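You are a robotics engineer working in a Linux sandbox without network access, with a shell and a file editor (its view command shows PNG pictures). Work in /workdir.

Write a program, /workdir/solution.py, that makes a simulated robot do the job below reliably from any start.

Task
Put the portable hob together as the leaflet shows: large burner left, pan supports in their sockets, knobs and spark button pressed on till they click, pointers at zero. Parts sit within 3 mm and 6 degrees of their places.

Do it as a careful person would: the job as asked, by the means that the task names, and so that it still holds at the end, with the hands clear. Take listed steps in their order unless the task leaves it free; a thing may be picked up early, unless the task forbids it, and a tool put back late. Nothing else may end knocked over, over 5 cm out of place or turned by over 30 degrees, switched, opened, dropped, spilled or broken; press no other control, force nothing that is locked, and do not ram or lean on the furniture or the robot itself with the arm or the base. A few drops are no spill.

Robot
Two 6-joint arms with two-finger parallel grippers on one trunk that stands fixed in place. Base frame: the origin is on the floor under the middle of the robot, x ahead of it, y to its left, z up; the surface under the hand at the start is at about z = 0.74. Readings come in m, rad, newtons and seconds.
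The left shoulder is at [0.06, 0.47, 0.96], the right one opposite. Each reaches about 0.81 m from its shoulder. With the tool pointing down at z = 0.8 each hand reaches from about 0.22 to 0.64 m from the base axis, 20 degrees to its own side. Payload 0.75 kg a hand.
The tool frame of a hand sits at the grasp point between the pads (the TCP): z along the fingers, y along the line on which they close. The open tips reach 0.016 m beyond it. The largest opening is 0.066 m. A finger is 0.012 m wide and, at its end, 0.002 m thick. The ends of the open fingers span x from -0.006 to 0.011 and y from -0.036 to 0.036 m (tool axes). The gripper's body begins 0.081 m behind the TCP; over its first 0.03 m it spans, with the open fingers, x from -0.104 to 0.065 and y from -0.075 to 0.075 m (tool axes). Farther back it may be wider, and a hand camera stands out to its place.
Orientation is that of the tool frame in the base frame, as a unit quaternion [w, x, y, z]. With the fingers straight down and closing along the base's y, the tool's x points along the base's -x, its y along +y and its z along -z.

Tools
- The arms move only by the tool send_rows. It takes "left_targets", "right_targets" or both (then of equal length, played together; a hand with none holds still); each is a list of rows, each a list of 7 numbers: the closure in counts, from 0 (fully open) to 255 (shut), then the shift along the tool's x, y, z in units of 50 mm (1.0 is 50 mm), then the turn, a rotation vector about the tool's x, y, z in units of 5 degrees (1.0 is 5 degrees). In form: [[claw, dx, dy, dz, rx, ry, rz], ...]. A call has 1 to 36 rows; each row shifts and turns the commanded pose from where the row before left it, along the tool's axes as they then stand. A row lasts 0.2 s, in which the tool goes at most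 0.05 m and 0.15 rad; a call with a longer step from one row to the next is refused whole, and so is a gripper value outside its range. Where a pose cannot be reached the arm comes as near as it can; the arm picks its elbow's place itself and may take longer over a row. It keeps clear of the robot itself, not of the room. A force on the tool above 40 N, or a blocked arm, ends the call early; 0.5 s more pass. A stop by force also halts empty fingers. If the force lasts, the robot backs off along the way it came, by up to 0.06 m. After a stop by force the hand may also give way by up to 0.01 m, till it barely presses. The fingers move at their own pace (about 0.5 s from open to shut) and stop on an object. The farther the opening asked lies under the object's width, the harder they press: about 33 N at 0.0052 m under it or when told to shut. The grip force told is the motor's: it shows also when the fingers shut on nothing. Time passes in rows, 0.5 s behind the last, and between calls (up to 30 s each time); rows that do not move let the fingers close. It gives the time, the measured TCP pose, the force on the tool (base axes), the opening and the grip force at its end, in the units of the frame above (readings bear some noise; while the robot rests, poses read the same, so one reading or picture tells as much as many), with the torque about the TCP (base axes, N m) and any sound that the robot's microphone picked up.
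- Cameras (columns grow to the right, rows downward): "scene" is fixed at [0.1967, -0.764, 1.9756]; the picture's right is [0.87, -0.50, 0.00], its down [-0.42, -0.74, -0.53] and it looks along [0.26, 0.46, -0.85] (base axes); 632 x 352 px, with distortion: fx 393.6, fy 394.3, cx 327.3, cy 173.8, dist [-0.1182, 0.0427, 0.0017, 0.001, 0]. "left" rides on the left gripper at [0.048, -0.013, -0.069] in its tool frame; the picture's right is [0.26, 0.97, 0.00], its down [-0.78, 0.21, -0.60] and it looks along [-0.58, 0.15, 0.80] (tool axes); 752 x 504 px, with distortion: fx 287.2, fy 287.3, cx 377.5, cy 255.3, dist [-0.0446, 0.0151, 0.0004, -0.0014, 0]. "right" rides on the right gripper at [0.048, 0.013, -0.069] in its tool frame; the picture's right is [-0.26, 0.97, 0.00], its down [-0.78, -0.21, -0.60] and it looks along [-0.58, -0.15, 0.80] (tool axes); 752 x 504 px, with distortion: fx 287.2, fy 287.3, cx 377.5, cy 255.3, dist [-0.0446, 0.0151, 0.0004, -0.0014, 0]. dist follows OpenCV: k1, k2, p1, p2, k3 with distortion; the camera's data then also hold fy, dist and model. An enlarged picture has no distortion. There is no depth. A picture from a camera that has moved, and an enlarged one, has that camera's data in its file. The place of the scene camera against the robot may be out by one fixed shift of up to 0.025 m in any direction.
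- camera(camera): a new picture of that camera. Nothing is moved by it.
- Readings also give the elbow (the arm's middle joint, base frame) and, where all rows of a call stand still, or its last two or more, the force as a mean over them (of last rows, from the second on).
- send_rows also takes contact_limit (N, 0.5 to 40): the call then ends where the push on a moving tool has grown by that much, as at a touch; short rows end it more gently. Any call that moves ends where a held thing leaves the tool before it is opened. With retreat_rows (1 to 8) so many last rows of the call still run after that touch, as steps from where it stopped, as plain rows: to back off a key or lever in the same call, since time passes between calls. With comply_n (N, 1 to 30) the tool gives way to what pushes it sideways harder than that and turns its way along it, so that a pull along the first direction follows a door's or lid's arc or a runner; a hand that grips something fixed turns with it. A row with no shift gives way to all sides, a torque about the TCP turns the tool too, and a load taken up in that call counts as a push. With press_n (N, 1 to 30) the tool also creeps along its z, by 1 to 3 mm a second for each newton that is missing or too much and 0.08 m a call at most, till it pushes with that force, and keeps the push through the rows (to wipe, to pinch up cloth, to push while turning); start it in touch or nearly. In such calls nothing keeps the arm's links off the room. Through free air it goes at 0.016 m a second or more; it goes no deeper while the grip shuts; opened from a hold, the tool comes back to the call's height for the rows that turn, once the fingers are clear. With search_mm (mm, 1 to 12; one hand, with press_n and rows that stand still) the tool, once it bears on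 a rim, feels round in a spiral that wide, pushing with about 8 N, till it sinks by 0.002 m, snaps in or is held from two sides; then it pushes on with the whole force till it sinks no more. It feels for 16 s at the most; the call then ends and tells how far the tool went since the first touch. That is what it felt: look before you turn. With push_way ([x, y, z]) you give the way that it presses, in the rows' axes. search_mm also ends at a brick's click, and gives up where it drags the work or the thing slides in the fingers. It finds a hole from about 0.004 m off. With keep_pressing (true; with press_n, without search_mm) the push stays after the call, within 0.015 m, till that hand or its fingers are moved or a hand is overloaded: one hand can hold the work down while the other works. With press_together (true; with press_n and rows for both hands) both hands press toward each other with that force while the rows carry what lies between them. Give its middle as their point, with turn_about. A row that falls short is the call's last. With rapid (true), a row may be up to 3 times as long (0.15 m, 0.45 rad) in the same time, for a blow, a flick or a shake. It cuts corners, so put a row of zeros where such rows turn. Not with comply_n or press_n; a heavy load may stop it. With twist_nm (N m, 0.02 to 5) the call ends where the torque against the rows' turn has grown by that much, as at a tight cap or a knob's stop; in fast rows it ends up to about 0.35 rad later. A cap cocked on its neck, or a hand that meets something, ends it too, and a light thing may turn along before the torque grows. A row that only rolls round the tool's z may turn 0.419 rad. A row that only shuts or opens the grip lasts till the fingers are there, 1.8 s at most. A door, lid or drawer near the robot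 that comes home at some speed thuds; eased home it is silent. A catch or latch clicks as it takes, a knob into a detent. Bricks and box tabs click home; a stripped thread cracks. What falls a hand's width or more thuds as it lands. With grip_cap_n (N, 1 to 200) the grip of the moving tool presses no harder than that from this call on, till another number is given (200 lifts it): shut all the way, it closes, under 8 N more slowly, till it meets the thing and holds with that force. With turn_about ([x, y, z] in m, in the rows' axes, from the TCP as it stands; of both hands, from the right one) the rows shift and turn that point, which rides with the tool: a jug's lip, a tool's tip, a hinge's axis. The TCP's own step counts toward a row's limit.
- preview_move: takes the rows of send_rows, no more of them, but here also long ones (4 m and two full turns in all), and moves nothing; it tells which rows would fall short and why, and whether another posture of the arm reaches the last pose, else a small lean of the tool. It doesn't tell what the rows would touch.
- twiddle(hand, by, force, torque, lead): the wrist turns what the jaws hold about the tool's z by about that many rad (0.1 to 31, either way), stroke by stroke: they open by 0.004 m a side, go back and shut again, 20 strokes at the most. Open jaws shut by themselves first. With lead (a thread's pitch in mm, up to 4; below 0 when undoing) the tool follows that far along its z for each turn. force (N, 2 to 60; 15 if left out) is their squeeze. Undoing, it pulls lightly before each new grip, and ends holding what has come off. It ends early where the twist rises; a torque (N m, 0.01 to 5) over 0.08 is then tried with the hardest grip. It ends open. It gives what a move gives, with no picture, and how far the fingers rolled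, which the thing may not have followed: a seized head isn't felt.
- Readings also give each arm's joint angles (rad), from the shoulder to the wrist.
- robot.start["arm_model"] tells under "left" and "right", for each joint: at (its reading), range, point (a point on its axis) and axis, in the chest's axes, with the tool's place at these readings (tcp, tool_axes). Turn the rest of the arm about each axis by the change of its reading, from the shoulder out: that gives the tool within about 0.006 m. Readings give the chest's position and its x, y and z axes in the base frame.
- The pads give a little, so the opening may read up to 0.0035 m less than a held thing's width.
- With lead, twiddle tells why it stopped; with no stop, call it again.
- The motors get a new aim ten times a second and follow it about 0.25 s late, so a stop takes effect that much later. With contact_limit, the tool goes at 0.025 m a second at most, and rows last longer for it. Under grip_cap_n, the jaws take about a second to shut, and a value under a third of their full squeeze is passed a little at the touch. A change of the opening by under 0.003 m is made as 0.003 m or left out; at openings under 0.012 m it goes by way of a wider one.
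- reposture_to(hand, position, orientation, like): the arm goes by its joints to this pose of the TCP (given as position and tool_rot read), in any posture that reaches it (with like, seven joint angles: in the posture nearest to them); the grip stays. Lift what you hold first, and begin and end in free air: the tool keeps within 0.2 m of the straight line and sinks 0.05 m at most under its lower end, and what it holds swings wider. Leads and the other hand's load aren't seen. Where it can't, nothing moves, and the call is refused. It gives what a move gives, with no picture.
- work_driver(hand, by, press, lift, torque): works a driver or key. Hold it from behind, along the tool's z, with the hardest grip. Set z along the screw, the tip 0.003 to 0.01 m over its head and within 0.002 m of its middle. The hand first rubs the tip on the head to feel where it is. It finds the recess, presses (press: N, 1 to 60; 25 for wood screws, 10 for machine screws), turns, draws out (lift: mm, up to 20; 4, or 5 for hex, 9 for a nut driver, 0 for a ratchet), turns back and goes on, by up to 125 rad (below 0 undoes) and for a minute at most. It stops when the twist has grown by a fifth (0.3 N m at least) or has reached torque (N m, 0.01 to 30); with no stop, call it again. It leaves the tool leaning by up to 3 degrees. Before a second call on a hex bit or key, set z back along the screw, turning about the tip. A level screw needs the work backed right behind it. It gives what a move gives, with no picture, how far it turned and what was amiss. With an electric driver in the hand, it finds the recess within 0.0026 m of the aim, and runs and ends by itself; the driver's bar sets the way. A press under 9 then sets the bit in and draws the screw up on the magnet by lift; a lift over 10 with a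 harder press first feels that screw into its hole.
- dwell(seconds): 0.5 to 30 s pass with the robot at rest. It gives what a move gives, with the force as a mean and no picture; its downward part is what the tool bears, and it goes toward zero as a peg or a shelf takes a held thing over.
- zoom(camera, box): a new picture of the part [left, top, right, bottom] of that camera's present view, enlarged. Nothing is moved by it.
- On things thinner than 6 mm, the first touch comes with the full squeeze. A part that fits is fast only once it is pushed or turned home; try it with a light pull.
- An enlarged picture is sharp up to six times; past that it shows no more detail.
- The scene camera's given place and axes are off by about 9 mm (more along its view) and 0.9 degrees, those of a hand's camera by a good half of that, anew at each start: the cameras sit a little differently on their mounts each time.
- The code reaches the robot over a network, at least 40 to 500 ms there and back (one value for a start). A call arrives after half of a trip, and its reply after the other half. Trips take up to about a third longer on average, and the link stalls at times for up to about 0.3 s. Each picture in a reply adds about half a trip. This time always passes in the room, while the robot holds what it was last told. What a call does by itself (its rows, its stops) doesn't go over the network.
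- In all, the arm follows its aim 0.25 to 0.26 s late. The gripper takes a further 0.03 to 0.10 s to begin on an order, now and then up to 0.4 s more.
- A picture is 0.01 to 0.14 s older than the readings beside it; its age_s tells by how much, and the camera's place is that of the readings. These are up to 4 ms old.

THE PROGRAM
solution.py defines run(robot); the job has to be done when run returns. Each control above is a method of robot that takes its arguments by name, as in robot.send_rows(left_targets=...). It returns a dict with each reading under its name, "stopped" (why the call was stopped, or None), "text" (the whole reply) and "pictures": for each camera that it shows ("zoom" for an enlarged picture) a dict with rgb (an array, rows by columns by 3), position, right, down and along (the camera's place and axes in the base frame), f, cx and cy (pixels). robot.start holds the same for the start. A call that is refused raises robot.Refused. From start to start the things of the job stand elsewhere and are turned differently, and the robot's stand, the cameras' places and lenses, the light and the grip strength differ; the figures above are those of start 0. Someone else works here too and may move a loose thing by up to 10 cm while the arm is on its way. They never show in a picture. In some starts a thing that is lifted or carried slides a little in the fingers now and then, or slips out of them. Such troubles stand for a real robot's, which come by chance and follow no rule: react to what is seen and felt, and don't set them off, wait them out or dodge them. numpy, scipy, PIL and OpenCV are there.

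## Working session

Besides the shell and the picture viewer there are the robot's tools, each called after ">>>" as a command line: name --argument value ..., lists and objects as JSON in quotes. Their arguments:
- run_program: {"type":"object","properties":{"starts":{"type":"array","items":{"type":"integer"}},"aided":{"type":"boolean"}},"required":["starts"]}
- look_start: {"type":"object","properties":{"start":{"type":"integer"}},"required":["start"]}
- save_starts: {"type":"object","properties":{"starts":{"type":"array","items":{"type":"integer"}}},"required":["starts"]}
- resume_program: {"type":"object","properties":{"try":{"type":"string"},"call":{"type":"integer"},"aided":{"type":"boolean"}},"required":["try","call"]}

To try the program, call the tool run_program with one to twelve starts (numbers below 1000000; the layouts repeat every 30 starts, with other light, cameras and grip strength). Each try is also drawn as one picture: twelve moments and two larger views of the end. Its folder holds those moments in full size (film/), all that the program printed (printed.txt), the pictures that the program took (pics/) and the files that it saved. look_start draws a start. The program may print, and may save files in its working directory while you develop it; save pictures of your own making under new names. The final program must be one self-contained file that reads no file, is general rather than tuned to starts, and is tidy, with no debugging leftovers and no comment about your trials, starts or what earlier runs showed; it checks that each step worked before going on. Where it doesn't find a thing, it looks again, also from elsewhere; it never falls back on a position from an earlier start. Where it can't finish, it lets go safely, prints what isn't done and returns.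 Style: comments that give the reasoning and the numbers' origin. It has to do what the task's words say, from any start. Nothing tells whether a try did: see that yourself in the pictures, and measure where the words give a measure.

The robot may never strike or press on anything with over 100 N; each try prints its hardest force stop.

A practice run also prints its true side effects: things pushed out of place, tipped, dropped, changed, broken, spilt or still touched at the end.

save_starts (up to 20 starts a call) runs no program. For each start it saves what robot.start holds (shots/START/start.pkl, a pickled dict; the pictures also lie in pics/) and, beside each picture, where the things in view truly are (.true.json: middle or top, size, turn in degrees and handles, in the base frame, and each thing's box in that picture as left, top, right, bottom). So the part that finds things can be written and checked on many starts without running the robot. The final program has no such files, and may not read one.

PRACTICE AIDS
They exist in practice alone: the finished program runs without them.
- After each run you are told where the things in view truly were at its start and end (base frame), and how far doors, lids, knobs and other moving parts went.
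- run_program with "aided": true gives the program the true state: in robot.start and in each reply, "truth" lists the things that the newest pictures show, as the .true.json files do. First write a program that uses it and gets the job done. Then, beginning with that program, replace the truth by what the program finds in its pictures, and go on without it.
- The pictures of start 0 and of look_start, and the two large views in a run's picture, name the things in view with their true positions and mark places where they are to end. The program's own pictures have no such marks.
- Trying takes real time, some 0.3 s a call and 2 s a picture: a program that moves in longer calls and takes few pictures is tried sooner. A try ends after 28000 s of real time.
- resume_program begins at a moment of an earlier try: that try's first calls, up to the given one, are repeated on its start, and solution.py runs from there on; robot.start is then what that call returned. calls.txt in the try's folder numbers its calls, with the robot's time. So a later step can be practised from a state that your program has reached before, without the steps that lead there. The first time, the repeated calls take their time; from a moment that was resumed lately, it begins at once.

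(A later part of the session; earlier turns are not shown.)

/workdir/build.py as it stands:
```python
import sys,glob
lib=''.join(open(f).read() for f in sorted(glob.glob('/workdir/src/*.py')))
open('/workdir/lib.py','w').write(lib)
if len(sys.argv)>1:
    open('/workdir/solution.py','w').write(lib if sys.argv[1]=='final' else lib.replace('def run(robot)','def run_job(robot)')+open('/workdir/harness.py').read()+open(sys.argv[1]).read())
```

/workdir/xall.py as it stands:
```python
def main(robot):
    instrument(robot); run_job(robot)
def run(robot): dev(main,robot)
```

```bash
cd /workdir && cat src/e_arm.py src/f_room.py
```

```text
# ---------------------------------------------------------------- the arms

class Setback(Exception):
    """A step did not work out; the part is looked at afresh and tried again."""


class Arm:
    """One arm: its kinematics, the errors of its readings, and moves that allow for its friction.

    Joint angles q are the readings without the dummy third one, signed as on the right arm.
    """

    LIMITS = np.array([[-3.05, -1.81, 0.2, -3.05, 0.0, -3.05], [3.05, 1.22, 3.1, 3.05, 2.19, 3.05]])
    # From comparing commands with readings: how far a joint hangs below its command, per m of the hand's
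    # lever; half the band in which friction holds it (the shoulder's grows with the lever); and its scatter.
    SAG = np.array([0, 34, 29, 41, 5, 0]) / 1000
    PLAY, PLAY_PER_LEVER = np.array([[1.1, 0, 8.2, 1.3, 3.3, 2.2], [0, 28, 0, 0, 0, 0]]) / 1000
    SCATTER = np.array([1.2, 3, 6, 4, 4, 4]) / 1000
    STIFFNESS = np.array([300, 290, 300, 90, 90, 90])   # N m per rad, from pressing on a firm top
    TIP = np.array([2.0, 0.0, 16.0])     # the fingers' ends in the tool frame, from the robot's description
    # Prior spread of the calibration: joint zeros, sag under gravity, shoulder's place, camera's mount.
    SPREAD = np.r_[0.008, 0.02, 0.008, 0.05, 0.05, 0.07, 0.01, 0.015, 0.02, 0.02, 8, 8, 4, np.full(3, 0.012), np.full(3, 8.0)]

    def __init__(self, robot, side):
        self.robot, self.side = robot, side
        model = robot.start['arm_model'][side]
        points = 1000 * np.array(model['point'])
        self.shoulder = points[1] + [0, 0, 1000 * robot.start['chest position'][2]]
        self.signs = np.array([1, 1, 1, 1, 1, 1] if model['axis'][0][2] > 0 else [-1, 1, 1, -1, 1, -1])
        self.upper, self.fore = norm(points[3] - points[1]), norm(points[5] - points[3])
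        self.hand = norm(1000 * np.array(model['tcp']) - points[5])
        rise = points[3] - points[1]
        outward = rise[:2] @ unit(points[5, :2] - points[1, :2])
        self.upright = np.arctan2(rise[2], outward) + model['at'][1]     # the upper arm's slope at q = 0
        self.sounds = ''
        self.read(robot.start)

        picture = robot.start['pictures'][side]
        camera = shift(1000 * np.array(picture['position']))
        camera[:3, :3] = Rotation.from_matrix(np.array([picture[k] for k in ('right', 'down', 'along')]).T).as_matrix()
        self.given_mount = inv(self.forward(self.q)) @ camera
        self.lens = picture['f'], np.array([picture['cx'], picture['cy']]), np.array(picture['rgb'].shape[1::-1])
        self.errors = np.zeros(len(self.SPREAD))
        self.grip_to_camera = shift(-self.TIP) @ self.given_mount
        self.sightings, self.knows_fingertips = [], False

        self.held = None       # the pose in the grip frame of what it holds
        self.command, self.claw = self.q.copy(), 0.0
        self.drift = np.zeros(6)     # what the joints lately were off beyond sag and play

    def read(self, reply):
        self.q = self.signs * np.delete(reply[self.side + '_joint angles'], 2)
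        self.opening = 1000 * reply[self.side + '_width']
        self.force = np.array(reply[self.side + '_ft_force'])
        self.sounds += str(reply.get('heard') or '')
        self.reply = reply

    # -- kinematics

    def links(self, q):
        """The frames at the elbow, the wrist and the tool."""
        q = np.moveaxis(q, -1, 0)
        elbow = shift(self.shoulder) @ turn(2, q[0]) @ turn(1, q[1] - self.upright) @ shift(self.upper, 0, 0)
        wrist = elbow @ turn(1, self.upright + q[2] - np.pi / 2) @ shift(self.fore, 0, 0) @ turn(0, q[3])
        tool = wrist @ turn(1, q[4]) @ turn(0, q[5]) @ shift(self.hand, 0, 0) @ turn(1, np.pi / 2)
        return elbow, wrist, tool

    def forward(self, q):
        return self.links(q)[2]

    def inverse(self, tool):
        """Joint angles (elbow up, wrist bent down) for a tool pose, and by how many mm it is out of reach."""
        wrist = tool[..., :3, 3] - self.hand * tool[..., :3, 2] - self.shoulder
        waist = np.arctan2(wrist[..., 1], wrist[..., 0])
        rise = np.arctan2(wrist[..., 2], norm(wrist[..., :2]))
        a, b = self.upper, self.fore
        span = np.clip(norm(wrist), 150, a + b - 6)       # the last 6 mm would need a straight elbow
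        shoulder = self.upright - rise - np.arccos((a * a + span ** 2 - b * b) / (2 * a * span))
        dip = np.arccos((b * b + span ** 2 - a * a) / (2 * b * span)) - rise
        M = turn(1, -dip) @ turn(2, -waist) @ tool @ turn(1, -np.pi / 2)
        q = [waist, shoulder, dip + np.pi / 2 - shoulder, np.arctan2(M[..., 1, 0], -M[..., 2, 0]),
             np.arccos(np.clip(M[..., 0, 0], -1, 1)), np.arctan2(M[..., 0, 1], M[..., 0, 2])]
        return np.stack(q, -1), np.abs(norm(wrist) - span)

    def levers(self, q):
        """The lever in m that a weight in the hand has about each joint."""
        elbow, wrist, tool = self.links(q)
        joints = [(elbow[..., :3, 1], self.shoulder), (elbow[..., :3, 1], elbow[..., :3, 3]),
                  (wrist[..., :3, 0], wrist[..., :3, 3]), (wrist[..., :3, 1], wrist[..., :3, 3])]
        levers = [np.cross(tool[..., :3, 3] - place, axis)[..., 2] / 1000 for axis, place in joints]
        return np.insert(np.stack(levers, -1), [0, 4], 0, axis=-1)

    def bend(self, q, errors):
        """True minus read joint angles: a zero error, and a give that grows with the lever."""
        return errors[:6] + np.r_[0, errors[6:10], 0] * self.levers(q)

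    def camera_at(self, q, errors=None):
        errors = self.errors if errors is None else errors
        return shift(errors[10:13]) @ self.forward(q + self.bend(q, errors)) @ self.given_mount @ pose_of(errors[13:])

    def grip_at(self, q):
        return self.camera_at(q) @ inv(self.grip_to_camera)

    @property
    def grip(self):
        return self.grip_at(self.q)

    def solve(self, grip):
        """The readings at which the grip frame truly has that pose, and whether the arm can go there."""
        mount = self.given_mount @ pose_of(self.errors[13:])
        true, short = self.inverse(shift(-self.errors[10:13]) @ grip @ self.grip_to_camera @ inv(mount))
        q = true - self.bend(true - self.errors[:6], self.errors)
        q = true - self.bend(q, self.errors)
        # The wrist's two rolls line up at q[4] = 0 and would swing wildly near there.
        free = np.all((q > self.LIMITS[0] + 0.06) & (q < self.LIMITS[1] - 0.06), axis=-1) & (q[..., 4] > 0.14)
        return q, free & (q[..., 2] > 0.36) & (short < 0.5)

    def reach(self, grip, point=(0, 0, 0)):
        """The joint angles for a grip pose. If the arm is too short, the hand leans so that the point still gets there."""
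        low, high = self.LIMITS[0] + [0.03, 0.03, 0.12, 0.03, 0.1, 0.03], self.LIMITS[1] - 0.03

        def misses(q):
            miss = inv(grip) @ self.grip_at(q)
            return np.r_[apply(miss, np.array(point)) - point, 20 * vector_of(miss)[:3]]

        return least_squares(misses, np.clip(self.solve(grip)[0], low, high), bounds=(low, high), max_nfev=20).x

    def raised(self, q, height):
        """The joint angles with the tool that much higher, and drawn in if the arm is too short for that."""
        q = self.inverse(shift(0, 0, height) @ self.forward(q))[0] if height > 0 else q
        return np.clip(q, *self.LIMITS)

    # -- moves

    def send(self, commands, rest=2):
        """Command a list of joint angles, one row each. Returns why the arm was stopped, if it was."""
        rows = []
        for command in commands:
            whole = vector_of(inv(self.forward(self.command)) @ self.forward(command))
            count = int(max(norm(whole[3:]) / 45, norm(whole[:3]) / 0.135)) + 1        # within a row's limits
            poses = self.forward(np.linspace(self.command, command, count + 1))
            rows += [[self.claw, *step[3:] / 50, *step[:3] / (5 * DEG)] for step in vector_of(inv(poses[:-1]) @ poses[1:])]
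            self.command = command
        rows = np.array(rows + [[self.claw, 0, 0, 0, 0, 0, 0]] * rest).tolist()
        for first in range(0, len(rows), 36):
            self.read(self.robot.send_rows(**{self.side + '_targets': rows[first:first + 36]}))
            stopped = self.reply['stopped']
            if stopped:
                self.restart()
                return stopped
        return None

    def command_for(self, q, way):
        """The command that brings the joints to q when they move that way (1, -1, or 0 to stay put)."""
        levers = self.levers(q)
        return q + way * (self.PLAY + self.PLAY_PER_LEVER * np.abs(levers)) - self.SAG * levers - self.drift

    def follow(self, path, pace=10.0, gain=0.6):
        """Go through a list of joint angles at a pace of so many mm a row.

        Where the fingertips end up corrects the drift, by that gain (one number, or one for each of
        x, y and z). The drift changes from place to place, so a long way starts without it.
        """
        commands, start = [], self.q
        self.drift *= np.exp(-(norm(path[-1] - start) / 0.6) ** 2)
        for end in path:
            fine = self.forward(np.linspace(start, end, 9))
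            steps = 8 * np.abs(vector_of(inv(fine[:-1]) @ fine[1:]))
            rows = max(norm(steps[:, 3:]).max() / pace, norm(steps[:, :3]).max() / 0.11, np.abs(end - start).max() / 0.15)
            commands += list(self.command_for(np.linspace(start, end, int(rows) + 2), np.clip((end - start) / self.SCATTER, -1, 1)))
            start = end
        stopped = self.send(commands)
        if stopped:
            raise Setback(stopped)
        here, wanted = self.grip[:3, 3], self.grip_at(path[-1])[:3, 3]
        self.drift += np.clip(self.q - self.aim(here + gain * (wanted - here)), -0.012, 0.012)

    def rates(self, q):
        """Where the fingertips are, and how they move with each joint (3 x 6)."""
        places = self.grip_at(q + 1e-4 * np.eye(7, 6, -1))[:, :3, 3]
        return places[0], (places[1:] - places[0]).T / 1e-4

    def aim(self, place):
        """The joint angles that bring the fingertips to a place, with the wrist as it stands."""
        q = self.q.copy()
        for _ in range(4):
            here, rates = self.rates(q)
            q[:3] += np.clip(np.linalg.solve(rates[:, :3], place - here), -0.15, 0.15)
            q[2] = max(q[2], 0.3)       # short of a straight elbow
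        return q

    def push(self, q, force):
        """Bear down from q with so many N: each soft joint is commanded beyond its place by its share of the load."""
        turns = self.rates(q)[1].T @ (-force * UP) / 1000 / self.STIFFNESS
        return self.send(list(np.linspace(self.command, self.command_for(q, np.clip(turns / 0.01, -1, 1)) + turns, 4)[1:]), rest=3)

    def restart(self):
        """Make the commanded pose known: have the robot take the present pose as its aim."""
        self.command = self.command_for(self.q, 0)
        tool = self.forward(self.command)
        x, y, z, w = Rotation.from_matrix(tool[:3, :3]).as_quat()
        try:
            self.read(self.robot.reposture_to(hand=self.side, position=(tool[:3, 3] / 1000).tolist(), orientation=[w, x, y, z],
                                              like=np.insert(self.signs * self.command, 2, 0).tolist()))
        except self.robot.Refused:
            self.command = self.q.copy()        # a stop leaves the aim about where the arm is

    def set_opening(self, opening, rows=4):
        self.claw = claw_for(opening)
        self.send([], rest=rows)

    # -- pictures

    def look(self, points=None):
        """A picture that is free of distortion, enlarged as far as it still shows the points."""
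        f, centre, size = self.lens
        camera = self.camera_at(self.q)
        low, high = np.zeros(2), size.astype(float)
        if points is not None:
            c = apply(inv(camera), points)
            pixels = np.clip(c[:, :2] / np.maximum(c[:, 2:], 1) * f + centre, 0, size)
            half = size / 2 * np.clip(np.max(np.ptp(pixels, axis=0) / size), 1 / 5, 1)
            middle = np.clip((pixels.min(axis=0) + pixels.max(axis=0)) / 2, half, size - half)
            low, high = middle - half, middle + half
        picture = self.robot.zoom(camera=self.side, box=[int(v) for v in (*low, *high)])['pictures']['zoom']
        return View(picture, camera, [(self.grip, partial(hidden_by, solid)) for solid in finger_solids(self.opening)])

    # -- calibration

    def note_hob(self, fit):
        """Keep a view of the hob for the calibration; the encoders' steps add 0.4 mm and 0.1 degrees of noise."""
        covariance = inv(fit.information + 1e-6 * np.eye(6)) + np.diag([0.0017] * 3 + [0.4] * 3) ** 2
        self.sightings.append((self.q.copy(), inv(fit.view.camera) @ fit.pose, inv(np.linalg.cholesky(covariance))))

    def calibrate(self, hob, trust):
        """Fit the arm's errors and the hob's place (known to trust mm) to all views of the hob."""
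        q, seen, weights = (np.array(column) for column in zip(*self.sightings))
        spread = np.r_[self.SPREAD, trust, trust, trust / 200]

        def placed(x):
            return hob @ shift(x[-3], x[-2], 0) @ turn(2, x[-1])

        def misses(y):
            x = y * spread
            miss = vector_of(inv(self.camera_at(q, x[:-3]) @ seen) @ placed(x))
            return np.r_[np.einsum('nij,nj->ni', weights, miss).ravel(), y]

        x = least_squares(misses, np.r_[self.errors, 0, 0, 0] / spread, loss='soft_l1', f_scale=3).x * spread
        self.errors = x[:-3]
        return placed(x)

    def find_fingertips(self):
        """Measure where the fingertips lie before the camera; wants a bright ground behind them."""
        guess = self.camera_at(self.q) @ inv(self.given_mount @ pose_of(self.errors[13:])) @ shift(self.TIP)
        outline = finger_outline(self.opening)
        view = self.look(apply(guess, np.vstack([outline[:, :3] + [dx, 0, 0] for dx in (-10, 10)])))
        view.blinds = []
        fit = Fit(view, lambda eye: outline, guess, [0.008] * 3 + [5] * 3)
        if fit.support > 0.8:
            self.grip_to_camera, self.knows_fingertips = inv(fit.pose) @ view.camera, True


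# ---------------------------------------------------------------- the room, and ways through it

def hand_points(opening):
    """Points on the hand's underside, in the grip frame: fingers, their rail, the camera, the block opposite."""
    back = np.array([0, 3, 6, 10, 15, 21, 28, 36, 45, 55, 66, 78.0])[:, None]
    edges = [((4.95, 0), (0.37, 0.1)), ((-4.95, 0), (-0.36, 0.1)), ((4.95, 2.1), (0.21, 0.44)), ((-4.95, 2.1), (-0.21, 0.44))]
    finger = np.vstack([[x, y + opening / 2, 0] + back * [dx, dy, -1] for (x, y), (dx, dy) in edges])
    rail = grid([-30, 26], np.linspace(-75, 75, 11), [-95])
    camera = grid([38, 63], [-25, 0, 25], [-82, -105])
    block = grid([-67, -87, -106], [-22, 0, 22], [-106, -130])
    wrist = np.vstack([ring_points(40, z, 8) for z in (-170, -220)])
    return np.vstack([finger, finger * [1, -1, 1], rail, camera, block, wrist])


class Part:
    """One piece of the kit: its seat in the hob's frame, and its pose when it was last seen."""

    def __init__(self, name, kind, x, y, z, yaw=0.0):
        self.name, self.kind, self.seat = name, kind, shift(x, y, z) @ turn(2, yaw)
        self.pose, self.fitted, self.clicked = None, False, False
        self.lost_at = None         # where to look for it when its pose is not known

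    def lose(self):
        if self.pose is not None:
            self.pose, self.lost_at = None, self.pose[:3, 3]


def kit():
    """The parts in the leaflet's order. Of each pair, the one that may have to change hands comes first."""
    liner, support, knob = Liner(), Support(), Knob()
    return [Part('right drip liner', liner, 0, RIGHT, 0), Part('left drip liner', liner, 0, LEFT, 0),
            Part('small burner head', Head(22), 0, RIGHT, 0.5), Part('large burner head', Head(29), 0, LEFT, 0.5),
            Part('large flame ring', Ring(29, 19), 0, LEFT, 28), Part('small flame ring', Ring(22, 12), 0, RIGHT, 28),
            Part('large burner cap', Cap(29), 0, LEFT, 38.5), Part('small burner cap', Cap(22), 0, RIGHT, 38.5),
            Part('left pan support', support, 0, LEFT, 0, 45 * DEG), Part('right pan support', support, 0, RIGHT, 0, 45 * DEG),
            Part('right knob', knob, SPINDLE_X, RIGHT, 1.2), Part('spark button', Button(), SPINDLE_X, 0, 1.2),
            Part('left knob', knob, SPINDLE_X, LEFT, 1.2)]


class Room:
    """What is known to stand on the table."""

    FAR = 50.0      # clearances are not told apart beyond this

    def __init__(self):
        self.hob = None
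        self.parts = kit()

    def others(self, part):
        return [other for other in self.parts if other is not part and other.pose is not None]

    def blinds(self, part=None):
        """All parts but that one, as things that block the sight."""
        return [(other.pose, other.kind.hides) for other in self.others(part)]

    def before(self, view, part=None):
        """The view with all that may hide a part: the hob and the other parts."""
        return view.behind(self.blinds(part) + [(self.hob, hob_hides)])

    def move_hob(self, hob):
        """The hob stands loose; where it is shifted, all that is on it goes along."""
        for part in self.others(None):
            if over_hob(apply(inv(self.hob), part.pose[:3, 3])):
                part.pose = hob @ inv(self.hob) @ part.pose
        self.hob = hob

    def clearance(self, X, part=None):
        """How far each point is from everything but that part."""
        if self.hob is None:
            return np.minimum(X[..., 2] - HOB_TOP - 70, self.FAR)
        on_hob = apply(inv(self.hob), X)
        body = np.max(np.abs(on_hob - HOB_MIDDLE) - HOB_HALF, axis=-1)
        leaflet = np.maximum(0.9 * (LEAFLET_X + 0.45 * (X[..., 2] - TABLE) - on_hob[..., 0]),      # it leans back
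                             np.abs(on_hob[..., 1]) - LEAFLET_HALF)
        floor = BOARD if part is None or part.pose is None else np.clip(part.pose[2, 3], TABLE, BOARD)
        gap = np.minimum.reduce([body, leaflet, X[..., 2] - floor]).clip(max=self.FAR)
        groups = [(other.pose, other.kind.columns) for other in self.others(part)] + [(self.hob, HOB_COLUMNS)]
        for T, columns in groups:
            tops, radii = apply(T, columns[:, [0, 1, 3]]), columns[:, 2]
            near = (X[..., 2] < tops[:, 2].max() + gap) & (norm(X[..., :2] - T[:2, 3]) < (norm(columns[:, :2]) + radii).max() + gap)
            aside = np.abs((X[near][:, :2] @ [1, 1j])[:, None] - tops[:, :2] @ [1, 1j]) - radii
            gap[near] = np.minimum(gap[near], np.maximum(aside, X[near][:, 2:] - tops[:, 2]).min(axis=1))
        return gap

    def costs(self, arm, grips, part):
        """The joint angles for grip poses at a part, and how awkward each is (infinite: not possible)."""
        q, ok = arm.solve(grips)
        points = hand_points(part.kind.opening)
        margin = 1.5 + 0.05 * norm(points)            # the hand's turn is less certain than its place
        room = np.min(self.clearance(apply(grips[ok], points), part) / margin, axis=-1)
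        cost = np.full(ok.shape, np.inf)
        strain = 0.15 / q[ok, 4] + 0.3 / (q[ok, 2] - 0.25) + 0.1 * q[ok, 3] ** 2
        cost[ok] = np.where(room > 0.1, 3 / np.abs(room) + 10 * (room < 1) + strain, np.inf)
        return q, cost

    def plan(self, arm, part, source, goal):
        """The best way for an arm to move a part: its cost, and the grip poses in the part's and the goal's frame."""
        kind = part.kind
        holds, effort = kind.grips()
        steps = kind.symmetry or 72
        turns = turn(2, np.arange(steps) * 2 * np.pi / steps)
        holds = turns @ holds[:, None]
        (q_from, cost_from), (q_to, cost_to) = (self.costs(arm, T @ holds, part) for T in (source, goal))
        total = effort[:, None, None] + cost_from[:, :, None] + cost_to[:, None]
        total += 0.1 * np.abs(q_from[:, :, None] - q_to[:, None]).max(axis=-1)
        grip, i, j = np.unravel_index(np.argmin(total), total.shape)
        return total[grip, i, j], holds[grip, i], holds[grip, j]

    def stops(self, part):
        """Free places on the hob, in its frame, where a part can be put down and taken anew."""
        kind = part.kind
        if kind.entry > 10 and not kind.clicks:          # it has a hole or a stem: on a burner's boss
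            twins = [other for other in self.parts if type(other.kind) is type(kind) and other is not part]
            return [twin.seat for twin in twins if twin.pose is None or norm((self.hob @ twin.seat - twin.pose)[:2, 3]) > 40]
        places = [shift(SPINDLE_X, y, 0) for y in (45, -45, 145, -145)]
        rim = ring_points(kind.radius, 5, 16)
        free = [T for T in places if self.clearance(apply(self.hob @ T, rim), part).min() > 4]
        return [T @ turn(2, yaw) for T in free for yaw in np.arange(0, 360 if kind.symmetry else 1, 20) * DEG]

    def path(self, arm, goal, load=None):
        """Joint angles up, across and down to the goal, no higher than clears the hand and its load."""
        points = hand_points(arm.opening)
        if load is not None:
            points = np.vstack([points, apply(arm.held, load.kind.hull())])
        ends = np.array([arm.q, goal])
        lowest = apply(arm.grip_at(ends), points)[..., 2].min(axis=1)
        at_ends = self.clearance(apply(arm.grip_at(ends), points), load).min(axis=1)
        wanted = 22.0 if np.abs(goal - arm.q).max() > 0.2 else min(at_ends.min() - 2, 22.0)
        for level in lowest.min() + np.arange(0, 260, 10):
            raised = np.array([arm.raised(q, max(level - z, 0)) for q, z in zip(ends, lowest)])
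            if self.clearance(apply(arm.grip_at(np.linspace(*raised, 30)), points), load).min() >= wanted:
                break
        return [q for q, z in zip(raised, lowest) if level > z] + [goal]

    def vantages(self, arm, target, distances, margin=30.0):
        """Joint angles from which the camera sees the target past the fingers, and how steeply it looks down."""
        azimuth, lean, roll, distance = grid(np.arange(-7, 8) * 0.25, np.arange(1, 8) * 0.12,
                                             np.arange(8) * np.pi / 4, distances).T
        grips = leaning(azimuth, lean, roll)
        cameras = grips @ arm.grip_to_camera
        rays = cameras[:, :3, :3] @ unit(np.array([0, -0.42, 1]))
        grips[:, :3, 3] = target - rays * distance[:, None] - cameras[:, :3, 3]
        q, ok = arm.solve(grips)
        ok &= (rays[:, 2] < -0.7) & (np.abs(q[:, 3]) < 2) & (q[:, 4] > 0.3) & (q[:, 2] > 0.45)
        ok[ok] = self.clearance(apply(grips[ok], hand_points(FULL_OPENING))).min(axis=1) >= margin
        return q[ok], -rays[ok, 2]
```

```bash
cd /workdir && cat harness.py judge.py sm.py lg.sh && python build.py xall.py
```

```text
# ======== development harness (not part of the final program)
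import pickle, sys, time, traceback, os
np.set_printoptions(precision=2, suppress=True, linewidth=220)
class Rec:
    def __init__(s, robot, n0=0):
        s.r=robot; s.start=robot.start; s.Refused=robot.Refused; s.log=[]; s.n=n0; s.notes=[]
    def __getattr__(s, name):
        f=getattr(s.r,name)
        def call(**kw):
            s.n+=1
            rep=f(**kw)
            slim=dict(rep); slim['pictures']={k:{a:b for a,b in p.items() if a!='rgb'} for k,p in (rep.get('pictures') or {}).items()}
            s.log.append((s.n,name,kw,slim))
            if name not in('zoom','camera'):
                extra=[l for l in rep['text'].split('\n') if l and not l.startswith(('left_','right_','chest','time')) and 'joints allow' not in l and 'stops so far' not in l and l!=rep['stopped']]
                if extra or rep['stopped']: print('  call',s.n,name,rep['stopped'],extra)
            return rep
        return call
def note(robot,**kw): robot.notes.append(dict(n=robot.n,**kw))
def dev(main,robot,n0=0):
    out=sys.stdout; sys.stdout=open('log.txt','w',buffering=1); rec=Rec(robot,n0); t=time.process_time()
    try: main(rec)
    except BaseException as e: traceback.print_exc(file=sys.stdout); print(repr(e),file=out)
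    finally:
        st={k:v for k,v in rec.start.items() if k!='pictures'}; st['pictures']={k:{a:(b if a!='rgb' else np.zeros(b.shape[:2]+(0,))) for a,b in p.items()} for k,p in (rec.start.get('pictures') or {}).items()}
        pickle.dump(dict(start=st,log=rec.log,notes=rec.notes),open('log.pkl','wb'))
        print('calls',rec.n,'cpu',round(time.process_time()-t),file=out); sys.stdout.close(); sys.stdout=out

def instrument(rec):
    """log fits and moves"""
    G=globals(); st={}
    def wrapm(cls,name,after):
        f=getattr(cls,name)
        def g(self,*a,**k):
            r=f(self,*a,**k); after(self,r,*a,**k); return r
        setattr(cls,name,g)
    def T(): return 'n%d t%.0f'%(rec.n,next((l[3]['time_s'] for l in rec.log[::-1] if 'time_s' in l[3]),0))
    def looked(arm,v,*a,**k):
        st['v']=v; st['n']=rec.n; note(rec,kind='look',side=arm.side,camera=v.camera,grip=arm.grip,opening=arm.opening,q=arm.q,hob=st['job'].room.hob if 'job' in st else None,held=arm.held)
    wrapm(Arm,'look',looked)
    def fitted(fit,r,view,model,start,*a,**k):
        name=type(model.__self__).__name__+str(int(model.__self__.radius)) if hasattr(model,'__self__') else model.__name__
        caller=[f.name for f in traceback.extract_stack()]
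        o=fit.outline()
        note(rec,kind='fit',name=name,pose=fit.pose,start=start,support=fit.support,count=fit.count,pix=st['v'].project(o[:,:3]),spot='spot' in caller)
        if 'locate_held' in caller: rec.notes.pop()
        elif 'spot' not in caller:
            d=vector_of(inv(start)@fit.pose); print(T(),'  fit',name,'sup %.2f n %d'%(fit.support,fit.count),'d',np.round(d[:3]/DEG,1),np.round(d[3:],1))
    wrapm(Fit,'__init__',fitted)
    lh=G['locate_held']
    def locate_held(view,kind,start,grip,carried):
        fit=lh(view,kind,start,grip,carried)
        name=type(kind).__name__+str(int(kind.radius)); o=fit.outline(); d=vector_of(inv(grip)@fit.pose@inv(start)@grip)
        note(rec,kind='fit',name=name,pose=fit.pose,start=start,support=fit.support,count=fit.count,pix=st['v'].project(o[:,:3]),spot=False,held=True)
        print(T(),'  held',name,'sup %.2f n %d'%(fit.support,fit.count),'d',np.round(d[:3]/DEG,1),np.round(d[3:],1)); return fit
    G['locate_held']=locate_held
    ff=Arm.follow
    def follow(arm,path,*a,**k):
        q0=arm.q; r=ff(arm,path,*a,**k); e=arm.grip[:3,3]-arm.grip_at(path[-1])[:3,3]
        print(T(),'  mv',arm.side[0],len(path),'by',np.round(arm.grip_at(path[-1])[:3,3]-arm.grip_at(q0)[:3,3],1),'err',np.round(e,1),'dq',np.round(1e3*(arm.q-path[-1])).astype(int),'F',np.round(arm.force).astype(int),'w %.1f'%arm.opening); return r
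    Arm.follow=follow
    wrapm(Arm,'push',lambda arm,r,q,f:print(T(),' push',f,arm.grip[:3,3],arm.force))
    wrapm(Arm,'set_opening',lambda arm,r,*a,**k:print(T(),' opening',a,'%.1f'%arm.opening,arm.reply[arm.side+'_grasp_force']))
    wrapm(Job,'calibrate',lambda j,r,arm:print(T(),'CAL',arm.side,arm.errors[:10]/DEG,arm.errors[10:13],arm.errors[13:16]/DEG,arm.errors[16:],vector_of(j.room.hob)))
    wrapm(Job,'take_stock',lambda j,r,v:print(T(),'stock',[(p.name,np.round(p.pose[:3,3]).tolist(),round(yaw_of(p.pose)/DEG)) for p in j.room.parts if p.pose is not None and not p.fitted and st.get(p.name) is not p.pose and not st.update({p.name:p.pose})]))
    def routed(j,r,p):
        f=lambda G:'az%4.0f lean%3.0f %s'%(np.arctan2(G[1,2],G[0,2])/DEG,np.arccos(-G[2,2])/DEG,'top' if G[2,0]>0 else 'bot')
        print(T(),'ROUTE',p.name,r[2].side,f(p.pose@r[0]),'->',f(j.room.hob@r[3]@r[1]),r[3][:3,3])
    wrapm(Job,'route',routed)
    wrapm(Job,'see_held',lambda j,seat,g:print(T(),' held vs seat',np.round(vector_of(inv(seat[0])@j.load.pose)*([1/DEG]*3+[1]*3),1)))
    wrapm(Job,'is_seated',lambda j,r,p:print(T(),'SEATED?',p.name,r,None if p.pose is None else np.round(np.array(offset(j.room.hob@p.seat,p.pose,p.kind))*[1,1,1/DEG],1)))
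    wrapm(Job,'go_over',lambda j,r,arm,p:print(T(),'GO_OVER',arm.side,p.round(),r))
    wrapm(Room,'move_hob',lambda room,r,h:print(T(),'HOB MOVED',vector_of(h)))
    wrapm(Job,'prepare',lambda j,r:checkpoint(j,rec))
    wrapm(Job,'install',lambda j,r,p:checkpoint(j,rec))
    ji=Job.__init__
    def init(j,*a): ji(j,*a); st['job']=j
    Job.__init__=init
    return st
def checkpoint(job,rec):
    for a in job.arms: a.robot=None
    open('ck%d.pkl'%rec.n,'wb').write(pickle.dumps(freeze(job)))
    for a in job.arms: a.robot=rec
    print('CHECKPOINT',rec.n)
def freeze(job):
    arms=[{k:v for k,v in a.__dict__.items() if k not in('robot','reply')} for a in job.arms]
    parts=[{k:v for k,v in p.__dict__.items() if k not in('kind','seat')} for p in job.room.parts]
    return dict(arms=arms,parts=parts,hob=job.room.hob,out=[job.arms.index(a) for a in job.out],arm=job.arms.index(job.arm))
def thaw(rec,folder,n):
    import glob
    d=glob.glob('/workdir/runs/'+folder+'*')[0]; x=pickle.load(open(d+'/ck%d.pkl'%n,'rb'))
    real=rec.start; rec.start=pickle.load(open(d+'/log.pkl','rb'))['start']; job=Job(rec); rec.n=n
    for a,v in zip(job.arms,x['arms']): a.__dict__.update(v); a.reply=real
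    for p,v in zip(job.room.parts,x['parts']): p.__dict__.update(v)
    job.room.hob=x['hob']; job.out=[job.arms[i] for i in x['out']]; job.arm=job.arms[x['arm']]
    return job
START=int(os.getcwd().rsplit('start',1)[1].split('_')[0]) if 'start' in os.getcwd() else -1
"""python judge.py RUN : true end state of aided runs against the task's limits (independent of the program's seats)"""
import sys,re
from ds import *
PLACES={'drip liner':[(0,90,804),(0,-90,804)],'large burner head':[(0,90,814)],'small burner head':[(0,-90,814)],'large flame ring':[(0,90,833)],'small flame ring':[(0,-90,833)],
 'large burner cap':[(0,90,842)],'small burner cap':[(0,-90,842)],'pan support':[(0,90,828),(0,-90,828)],'hob knob':[(-120,90,812),(-120,-90,812)],'spark button':[(-120,0,807.5)]}
def verdict(things,H,hobyaw):
    out=[]; good=True
    for name,places in PLACES.items():
        for x,y,z in places:
            c=[(norm(apply(inv(H),np.array(t['centre'])*1e3)[:2]-[x,y]),i) for i,t in enumerate(things) if t['name']==name]
            if not c: out.append('!!'+name[:9]); good=False; continue
            d,i=min(c); t=things[i]; dz=t['centre'][2]*1e3-z; yaw=wrap(t['yaw']-hobyaw,90) if 'support' in name else wrap(t['yaw']-hobyaw,360) if 'knob' in name else 0
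            ok=np.hypot(d,dz)<3 and abs(yaw)<6 and t.get('tilt',0)<6; good&=ok
            out.append('%s%s %.1f%s%s'%('' if ok else '!!',''.join(w[0] for w in name.split()),d,'/z%+.0f'%dz if abs(dz)>1.1 else '','/y%d'%yaw if abs(yaw)>1 else ''))
    return ('OK   ' if good else 'FAIL ')+' '.join(out)
if __name__=='__main__':
  for d in sorted(glob.glob('/workdir/runs/'+sys.argv[1]+'*'),key=lambda d:int(re.findall(r'start(\d+)',d)[0])):
    L=Log(d); TH=true_hobs(L); H=TH[max(TH)]; things=[]
    for l in L.log[::-1]:
        if l[1]=='zoom':
            for t in l[3].get('truth') or []:
                if t['name'] in PLACES and over_hob(apply(inv(H),np.array(t['centre'])*1e3)) and sum(u['name']==t['name'] for u in things)<len(PLACES[t['name']]) and not any(u['name']==t['name'] and norm(np.subtract(u['centre'],t['centre']))<.06 for u in things): things.append(t)
    print(os.path.basename(d),verdict(things,H,yaw_of(H)/DEG-90))
"""python sm.py RUN : per start: setbacks, sounds, tries per place, max force"""
import sys,glob,re,os
from off import *
for d in sorted(glob.glob('/workdir/runs/'+sys.argv[1]+'*'),key=lambda d:int(re.findall(r'start(\d+)',d)[0])):
    print('==',os.path.basename(d)); n=0; cur=None; tries=[]; last=''
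    for l in open(d+'/log.txt'):
        l=l.rstrip(); m=re.match(r'n(\d+) t(\d+)',l)
        if m: n=int(m[1])
        if 'ROUTE' in l:
            cur=[re.search(r'ROUTE (.*?) (left|right) az',l)[1],0,n]; tries.append(cur)
        elif ' mv ' in l and re.search(r'mv . 2 by',l) and 'held vs' in last and cur: cur[1]+=1
        elif 'SEATED' in l:
            o=[float(x) for x in re.findall(r'-?\d+\.\d*',l.split('[')[-1])] if '[' in l else [99]
            if 'False' in l and o[0]<20 or 'True' in l and (o[0]>1.7 or abs(o[1])>1.7 or o[2]>3): print('  ',l)
        elif not m and not l.startswith(('CHECK','  File','    ','Traceback')) and 'snap' not in l: print('   n%d'%n,l[:170])
        last=l
    print('   multi:',[(a,b,c) for a,b,c in tries if b>1])
    L=Log(d); F=[(round(norm(np.array(l[3][s+'_mean force']))),l[0]) for l in L.log if l[1]=='send_rows' for s in('left','right') if s+'_mean force' in l[3] and s+'_targets' in l[2]]
    print('   forces',sorted(F)[::-1][:6])
#!/bin/bash
# lg.sh RUN a b [all]
d=$(ls -d /workdir/runs/$1* | head -1)
awk -v a=$2 -v b=$3 '{ if (match($0,/^n[0-9]+/)) n=substr($0,2,RLENGTH-1)+0; if (n>=a && n<=b) print }' $d/log.txt | grep -v "^  File\|^    " | ( [ -z "$4" ] && grep -v "fit hob" || cat ) | sed 's/  */ /g; s/\[ /[/g; s/ \]/]/g'
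```

>>> run_program --starts '[9,10,14,15,16,17]' --aided true

```text
start 9: the program ran to its end; ended at 1015 s after 415 calls; force stops 0; side effects: none; picture: runs/019_start9/film.png
truly, at the start (base frame, m): portable hob middle [0.572, -0.111, 0.776], turned -89.0 degrees; drip liner middle [0.454, 0.282, 0.755], turned -87.0 degrees; large burner head middle [0.576, 0.164, 0.765], turned -87.0 degrees; large flame ring middle [0.567, -0.358, 0.756], turned -90.0 degrees; large burner cap middle [0.479, -0.358, 0.754], turned -90.0 degrees; pan support middle [0.442, -0.482, 0.779], turned -90.0 degrees; drip liner middle [0.614, 0.291, 0.755], turned -87.0 degrees; small burner head middle [0.661, 0.169, 0.765], turned -87.0 degrees; small flame ring middle [0.402, -0.358, 0.756], turned -90.0 degrees; small burner cap middle [0.649, -0.358, 0.754], turned -90.0 degrees; pan support middle [0.612, -0.482, 0.779], turned -90.0 degrees; hob knob middle [0.501, 0.155, 0.761], turned -62.0 degrees; hob knob middle [0.407, 0.149, 0.761], turned -127.0 degrees; spark button middle [0.452, 0.192, 0.757], turned -177.0 degrees; drip liner board middle [0.537, 0.242, 0.752], turned -87.0 degrees; pan support board middle [0.527, -0.44, 0.744], turned -90.0 degrees
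truly, at the end (base frame, m): portable hob middle [0.572, -0.111, 0.776], turned -89.0 degrees; drip liner middle [0.601, -0.2, 0.804], turned -177.0 degrees; large burner head middle [0.596, -0.02, 0.814], turned -56.0 degrees; large flame ring middle [0.596, -0.021, 0.833], turned -120.0 degrees; large burner cap middle [0.596, -0.021, 0.842], turned 151.0 degrees; pan support middle [0.6, -0.2, 0.828], turned -179.0 degrees; drip liner middle [0.597, -0.021, 0.804], turned -82.0 degrees; small burner head middle [0.6, -0.2, 0.814], turned -130.0 degrees; small flame ring middle [0.6, -0.201, 0.833], turned 141.0 degrees; small burner cap middle [0.6, -0.201, 0.842], turned -79.0 degrees; pan support middle [0.596, -0.02, 0.828], turned -89.0 degrees; hob knob middle [0.48, -0.203, 0.812], turned -89.0 degrees; hob knob middle [0.476, -0.023, 0.812], turned -89.0 degrees; spark button middle [0.478, -0.113, 0.808], turned -119.0 degrees; pan support board middle [0.527, -0.44, 0.744], turned -90.0 degrees; drip liner board middle [0.537, 0.241, 0.752], turned -87.0 degrees
calls 415 cpu 139

start 10: the program ran to its end; ended at 868 s after 395 calls; force stops 0; side effects: none; picture: runs/019_start10/film.png
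truly, at the start (base frame, m): portable hob middle [0.547, -0.105, 0.776], turned -90.0 degrees; drip liner middle [0.449, 0.292, 0.755], turned -90.0 degrees; large burner head middle [0.565, 0.167, 0.765], turned -90.0 degrees; large flame ring middle [0.564, -0.354, 0.756], turned -90.0 degrees; large burner cap middle [0.476, -0.354, 0.754], turned -90.0 degrees; pan support middle [0.439, -0.478, 0.779], turned -90.0 degrees; drip liner middle [0.609, 0.292, 0.755], turned -90.0 degrees; small burner head middle [0.65, 0.167, 0.765], turned -90.0 degrees; small flame ring middle [0.399, -0.354, 0.756], turned -90.0 degrees; small burner cap middle [0.646, -0.355, 0.754], turned -90.0 degrees; pan support middle [0.609, -0.479, 0.779], turned -90.0 degrees; hob knob middle [0.49, 0.162, 0.761], turned -65.0 degrees; hob knob middle [0.395, 0.162, 0.761], turned -130.0 degrees; spark button middle [0.442, 0.202, 0.757], turned -180.0 degrees; drip liner board middle [0.53, 0.247, 0.752], turned -90.0 degrees; pan support board middle [0.524, -0.436, 0.744], turned -90.0 degrees
truly, at the end (base frame, m): portable hob middle [0.547, -0.105, 0.776], turned -90.0 degrees; drip liner middle [0.573, -0.015, 0.804], turned -140.0 degrees; large burner head middle [0.574, -0.015, 0.814], turned -54.0 degrees; large burner cap middle [0.574, -0.015, 0.842], turned 156.0 degrees; pan support middle [0.573, -0.195, 0.828], turned 180.0 degrees; drip liner middle [0.574, -0.195, 0.804], turned -83.0 degrees; small burner head middle [0.573, -0.195, 0.814], turned -134.0 degrees; small flame ring middle [0.573, -0.194, 0.833], turned -9.0 degrees; small burner cap middle [0.573, -0.194, 0.842], turned -64.0 degrees; pan support middle [0.573, -0.015, 0.828], turned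 -90.0 degrees; hob knob middle [0.453, -0.015, 0.812], turned -90.0 degrees; hob knob middle [0.453, -0.195, 0.812], turned -89.0 degrees; spark button middle [0.453, -0.105, 0.808], turned 85.0 degrees; pan support board middle [0.524, -0.436, 0.744], turned -90.0 degrees; drip liner board middle [0.529, 0.247, 0.752], turned -90.0 degrees
calls 395 cpu 134

start 14: the program ran to its end; ended at 1108 s after 467 calls; force stops 0; side effects: none; picture: runs/019_start14/film.png
truly, at the start (base frame, m): portable hob middle [0.547, -0.105, 0.776], turned -90.0 degrees; drip liner middle [0.465, 0.276, 0.755], turned -84.0 degrees; large burner head middle [0.592, 0.164, 0.765], turned -84.0 degrees; large flame ring middle [0.577, -0.358, 0.756], turned -88.0 degrees; large burner cap middle [0.489, -0.361, 0.754], turned -88.0 degrees; pan support middle [0.457, -0.486, 0.779], turned -88.0 degrees; drip liner middle [0.624, 0.293, 0.755], turned -84.0 degrees; small burner head middle [0.677, 0.173, 0.765], turned -84.0 degrees; small flame ring middle [0.412, -0.363, 0.756], turned -88.0 degrees; small burner cap middle [0.659, -0.355, 0.754], turned -88.0 degrees; pan support middle [0.627, -0.48, 0.779], turned -88.0 degrees; hob knob middle [0.518, 0.151, 0.761], turned -59.0 degrees; hob knob middle [0.424, 0.141, 0.761], turned -124.0 degrees; spark button middle [0.467, 0.186, 0.757], turned -174.0 degrees
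truly, at the end (base frame, m): portable hob middle [0.547, -0.105, 0.776], turned -90.0 degrees; drip liner middle [0.572, -0.194, 0.804], turned 173.0 degrees; large burner head middle [0.573, -0.015, 0.814], turned -55.0 degrees; large flame ring middle [0.573, -0.014, 0.833], turned -114.0 degrees; large burner cap middle [0.573, -0.014, 0.842], turned 153.0 degrees; pan support middle [0.573, -0.194, 0.828], turned 0.0 degrees; drip liner middle [0.573, -0.016, 0.804], turned -90.0 degrees; small burner head middle [0.573, -0.194, 0.814], turned -134.0 degrees; small flame ring middle [0.573, -0.194, 0.833], turned -14.0 degrees; small burner cap middle [0.573, -0.194, 0.842], turned -73.0 degrees; pan support middle [0.573, -0.015, 0.828], turned -90.0 degrees; hob knob middle [0.452, -0.015, 0.812], turned -90.0 degrees; hob knob middle [0.453, -0.195, 0.812], turned -90.0 degrees; spark button middle [0.453, -0.105, 0.808], turned 101.0 degrees; pan support board middle [0.54, -0.441, 0.744], turned -88.0 degrees; drip liner board middle [0.55, 0.24, 0.752], turned -84.0 degrees
calls 467 cpu 163

start 15: the program ran to its end; ended at 907 s after 428 calls; force stops 0; side effects: none; picture: runs/019_start15/film.png
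truly, at the start (base frame, m): portable hob middle [0.53, -0.099, 0.776], turned -91.0 degrees; drip liner middle [0.493, 0.323, 0.755], turned -96.0 degrees; large burner head middle [0.594, 0.186, 0.765], turned -96.0 degrees; large flame ring middle [0.564, -0.359, 0.756], turned -91.0 degrees; large burner cap middle [0.476, -0.357, 0.754], turned -91.0 degrees; pan support middle [0.437, -0.48, 0.779], turned -91.0 degrees; drip liner middle [0.652, 0.305, 0.755], turned -96.0 degrees; small burner head middle [0.678, 0.177, 0.765], turned -96.0 degrees; small flame ring middle [0.399, -0.355, 0.756], turned -91.0 degrees; small burner cap middle [0.646, -0.36, 0.754], turned -91.0 degrees; pan support middle [0.607, -0.483, 0.779], turned -91.0 degrees; hob knob middle [0.518, 0.189, 0.761], turned -71.0 degrees; hob knob middle [0.424, 0.2, 0.761], turned -136.0 degrees; spark button middle [0.476, 0.234, 0.757], turned 174.0 degrees; pan support board middle [0.522, -0.44, 0.744], turned -91.0 degrees; drip liner board middle [0.568, 0.27, 0.752], turned -96.0 degrees
truly, at the end (base frame, m): portable hob middle [0.53, -0.099, 0.776], turned -91.0 degrees; drip liner middle [0.555, -0.189, 0.804], turned -67.0 degrees; large burner head middle [0.559, -0.01, 0.814], turned -132.0 degrees; large flame ring middle [0.559, -0.009, 0.833], turned -106.0 degrees; large burner cap middle [0.56, -0.009, 0.842], turned -141.0 degrees; pan support middle [0.555, -0.19, 0.828], turned -1.0 degrees; drip liner middle [0.559, -0.01, 0.804], turned -108.0 degrees; small burner head middle [0.555, -0.19, 0.814], turned -107.0 degrees; small flame ring middle [0.555, -0.19, 0.833], turned -17.0 degrees; small burner cap middle [0.556, -0.19, 0.842], turned -72.0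 degrees; pan support middle [0.559, -0.009, 0.828], turned -91.0 degrees; hob knob middle [0.439, -0.007, 0.812], turned -92.0 degrees; hob knob middle [0.435, -0.187, 0.812], turned -90.0 degrees; spark button middle [0.437, -0.097, 0.808], turned -140.0 degrees; pan support board middle [0.522, -0.44, 0.744], turned -91.0 degrees; drip liner board middle [0.568, 0.27, 0.752], turned -96.0 degrees
calls 428 cpu 142

start 16: the program ran to its end; ended at 904 s after 408 calls; force stops 0; side effects: none; picture: runs/019_start16/film.png
truly, at the start (base frame, m): portable hob middle [0.544, -0.103, 0.776], turned -90.0 degrees; drip liner middle [0.464, 0.3, 0.755], turned -92.0 degrees; large burner head middle [0.574, 0.171, 0.765], turned -92.0 degrees; large flame ring middle [0.567, -0.358, 0.756], turned -90.0 degrees; large burner cap middle [0.479, -0.358, 0.754], turned -90.0 degrees; pan support middle [0.442, -0.482, 0.779], turned -90.0 degrees; drip liner middle [0.624, 0.294, 0.755], turned -92.0 degrees; small burner head middle [0.659, 0.168, 0.765], turned -92.0 degrees; small flame ring middle [0.402, -0.358, 0.756], turned -90.0 degrees; small burner cap middle [0.649, -0.358, 0.754], turned -90.0 degrees; pan support middle [0.612, -0.482, 0.779], turned -90.0 degrees; hob knob middle [0.499, 0.168, 0.761], turned -67.0 degrees; hob knob middle [0.404, 0.171, 0.761], turned -132.0 degrees; spark button middle [0.453, 0.21, 0.757], turned 178.0 degrees; drip liner board middle [0.542, 0.252, 0.752], turned -92.0 degrees
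truly, at the end (base frame, m): portable hob middle [0.544, -0.103, 0.776], turned -90.0 degrees; drip liner middle [0.57, -0.193, 0.804], turned -42.0 degrees; large burner head middle [0.571, -0.013, 0.814], turned -62.0 degrees; large flame ring middle [0.571, -0.012, 0.833], turned -116.0 degrees; large burner cap middle [0.57, -0.013, 0.842], turned -145.0 degrees; pan support middle [0.569, -0.193, 0.828], turned 0.0 degrees; drip liner middle [0.571, -0.013, 0.804], turned -96.0 degrees; small burner head middle [0.569, -0.194, 0.814], turned -108.0 degrees; small flame ring middle [0.57, -0.193, 0.833], turned -20.0 degrees; small burner cap middle [0.57, -0.193, 0.842], turned -90.0 degrees; pan support middle [0.57, -0.012, 0.828], turned -90.0 degrees; hob knob middle [0.449, -0.193, 0.812], turned -90.0 degrees; hob knob middle [0.45, -0.013, 0.812], turned -90.0 degrees; spark button middle [0.45, -0.103, 0.808], turned -135.0 degrees; pan support board middle [0.527, -0.44, 0.744], turned -90.0 degrees; drip liner board middle [0.542, 0.252, 0.752], turned -92.0 degrees
calls 408 cpu 134

start 17: the program ran to its end; ended at 841 s after 427 calls; force stops 0; side effects: none; picture: runs/019_start17/film.png
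truly, at the start (base frame, m): portable hob middle [0.54, -0.106, 0.776], turned -91.0 degrees; drip liner middle [0.467, 0.316, 0.755], turned -94.0 degrees; large burner head middle [0.573, 0.183, 0.765], turned -94.0 degrees; large flame ring middle [0.581, -0.361, 0.756], turned -90.0 degrees; large burner cap middle [0.493, -0.361, 0.754], turned -90.0 degrees; pan support middle [0.456, -0.485, 0.779], turned -90.0 degrees; drip liner middle [0.627, 0.304, 0.755], turned -94.0 degrees; small burner head middle [0.657, 0.177, 0.765], turned -94.0 degrees; small flame ring middle [0.416, -0.361, 0.756], turned -90.0 degrees; small burner cap middle [0.663, -0.361, 0.754], turned -90.0 degrees; pan support middle [0.626, -0.485, 0.779], turned -90.0 degrees; hob knob middle [0.497, 0.184, 0.761], turned -69.0 degrees; hob knob middle [0.403, 0.191, 0.761], turned -134.0 degrees; spark button middle [0.453, 0.227, 0.757], turned 176.0 degrees; drip liner board middle [0.544, 0.265, 0.752], turned -94.0 degrees
truly, at the end (base frame, m): portable hob middle [0.54, -0.106, 0.776], turned -91.0 degrees; drip liner middle [0.566, -0.197, 0.804], turned -107.0 degrees; large burner head middle [0.568, -0.016, 0.814], turned -60.0 degrees; pan support middle [0.566, -0.196, 0.828], turned -1.0 degrees; drip liner middle [0.568, -0.017, 0.804], turned -94.0 degrees; small burner head middle [0.565, -0.196, 0.814], turned -151.0 degrees; small flame ring middle [0.566, -0.196, 0.833], turned -111.0 degrees; small burner cap middle [0.567, -0.196, 0.842], turned -73.0 degrees; pan support middle [0.568, -0.016, 0.828], turned -90.0 degrees; hob knob middle [0.445, -0.195, 0.812], turned -90.0 degrees; hob knob middle [0.447, -0.015, 0.812], turned -90.0 degrees; spark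 button middle [0.446, -0.105, 0.808], turned -135.0 degrees; pan support board middle [0.541, -0.443, 0.744], turned -90.0 degrees; drip liner board middle [0.544, 0.265, 0.752], turned -94.0 degrees
calls 427 cpu 144
```

```bash
cd /workdir && python judge.py 019 && python sm.py 019; for s in 9 10 14 15 16 17; do tail -n 2 runs/019_start$s/log.txt; done
```

```text
019_start9 OK   dl 0.9 dl 1.0 lbh 0.6 sbh 0.5 lfr 0.5 sfr 0.5 lbc 0.5 sbc 0.5 ps 0.6 ps 0.5 hk 0.3 hk 0.2 sb 0.2
019_start10 OK   dl 0.4 dl 0.8 lbh 0.7 sbh 0.2 lfr 1.1 sfr 1.1 lbc 0.7 sbc 1.1 ps 0.4 ps 0.2 hk 0.3 hk 0.2/y1 sb 0.3
019_start14 OK   dl 1.3 dl 1.1 lbh 0.4 sbh 0.7 lfr 0.7 sfr 0.7 lbc 0.7 sbc 0.7 ps 0.4 ps 0.7 hk 0.8 hk 0.2 sb 0.3
019_start15 OK   dl 0.3 dl 0.7 lbh 0.3 sbh 0.4 lfr 0.7 sfr 0.4 lbc 1.3 sbc 1.2 ps 0.7 ps 0.4 hk 0.1 hk 0.1/y1 sb 0.1
019_start16 OK   dl 0.5 dl 0.4 lbh 0.5 sbh 1.0 lfr 1.3 sfr 0.4 lbc 0.7 sbc 0.4 ps 1.4 ps 0.7 hk 0.7 hk 0.8 sb 0.4
019_start17 OK   dl 0.5 dl 0.8 lbh 0.5 sbh 0.6 lfr 1.3 sfr 0.8 lbc 1.3 sbc 1.7 ps 0.5 ps 0.8 hk 0.9 hk 0.4 sb 0.6
== 019_start9
   n415 The hob is put together.
   multi: [('right drip liner', 2, 64), ('left drip liner', 2, 94)]
   forces [(21, 349), (19, 395), (19, 371), (17, 244), (17, 206), (16, 365)]
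== 019_start10
   n395 The hob is put together.
   multi: []
   forces [(17, 375), (17, 374), (17, 354), (17, 328), (16, 117), (15, 257)]
== 019_start14
   n467 The hob is put together.
   multi: [('right drip liner', 6, 45), ('left drip liner', 3, 145)]
   forces [(24, 403), (20, 88), (18, 447), (17, 402), (17, 195), (17, 75)]
== 019_start15
   n415 t881 SEATED? large burner cap True [ 2.3 -0.4  0. ]
   n423 t894 SEATED? small burner cap True [ 1.9 -0.5  0. ]
   n428 The hob is put together.
   multi: [('right drip liner', 2, 54), ('left pan support', 2, 269)]
   forces [(21, 408), (17, 244), (17, 205), (16, 360), (15, 157), (15, 152)]
== 019_start16
   n408 The hob is put together.
   multi: [('left pan support', 2, 250)]
   forces [(31, 365), (29, 366), (21, 388), (18, 338), (16, 387), (16, 364)]
== 019_start17
   n205 t442 SEATED? large flame ring True [1.8 0.1 0. ]
   n251   call 252 send_rows stopped in row 6 (right hand): the held thing left the tool; the commanded pose is now the measured one []
   n251 small burner cap: stopped in row 6 (right hand): the held thing left the tool; the commanded pose is now the measured one
   n427 The hob is put together.
   multi: [('left drip liner', 2, 90)]
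   forces [(22, 405), (18, 361), (17, 134), (16, 404), (16, 141), (16, 132)]
n415 t1015   mv r 1 by [-152.6 -221.5   75.2] err [-1.5  0.9 -0.7] dq [ 4 -6  7  0 -4  7] F [4 2 1] w 65.9
The hob is put together.
n395 t868   mv r 1 by [-129.8 -212.7   86.8] err [ 2.1 -1.5  0.8] dq [-12   6  -8   7   2 -18] F [5 1 1] w 65.5
The hob is put together.
n467 t1108   mv r 1 by [-130.1 -202.    78. ] err [-0.8  1.   2.1] dq [ 1  1 -8  4 11 -1] F [4 1 2] w 66.0
The hob is put together.
n428 t907   mv r 1 by [-111.9 -222.9   69.3] err [1.3 1.3 3.2] dq [  7   6 -16  -4  12   1] F [5 2 2] w 65.6
The hob is put together.
n408 t903   mv r 1 by [-126.4 -228.1   67.8] err [-0.3  1.3  1.1] dq [ 4 -6  2  2 -4  6] F [5 1 1] w 65.8
The hob is put together.
n427 t841   mv r 1 by [-115.3 -223.    79.3] err [-0.1 -1.4 -0.6] dq [-10   2   0   7   2 -16] F [4 1 1] w 66.0
The hob is put together.
```

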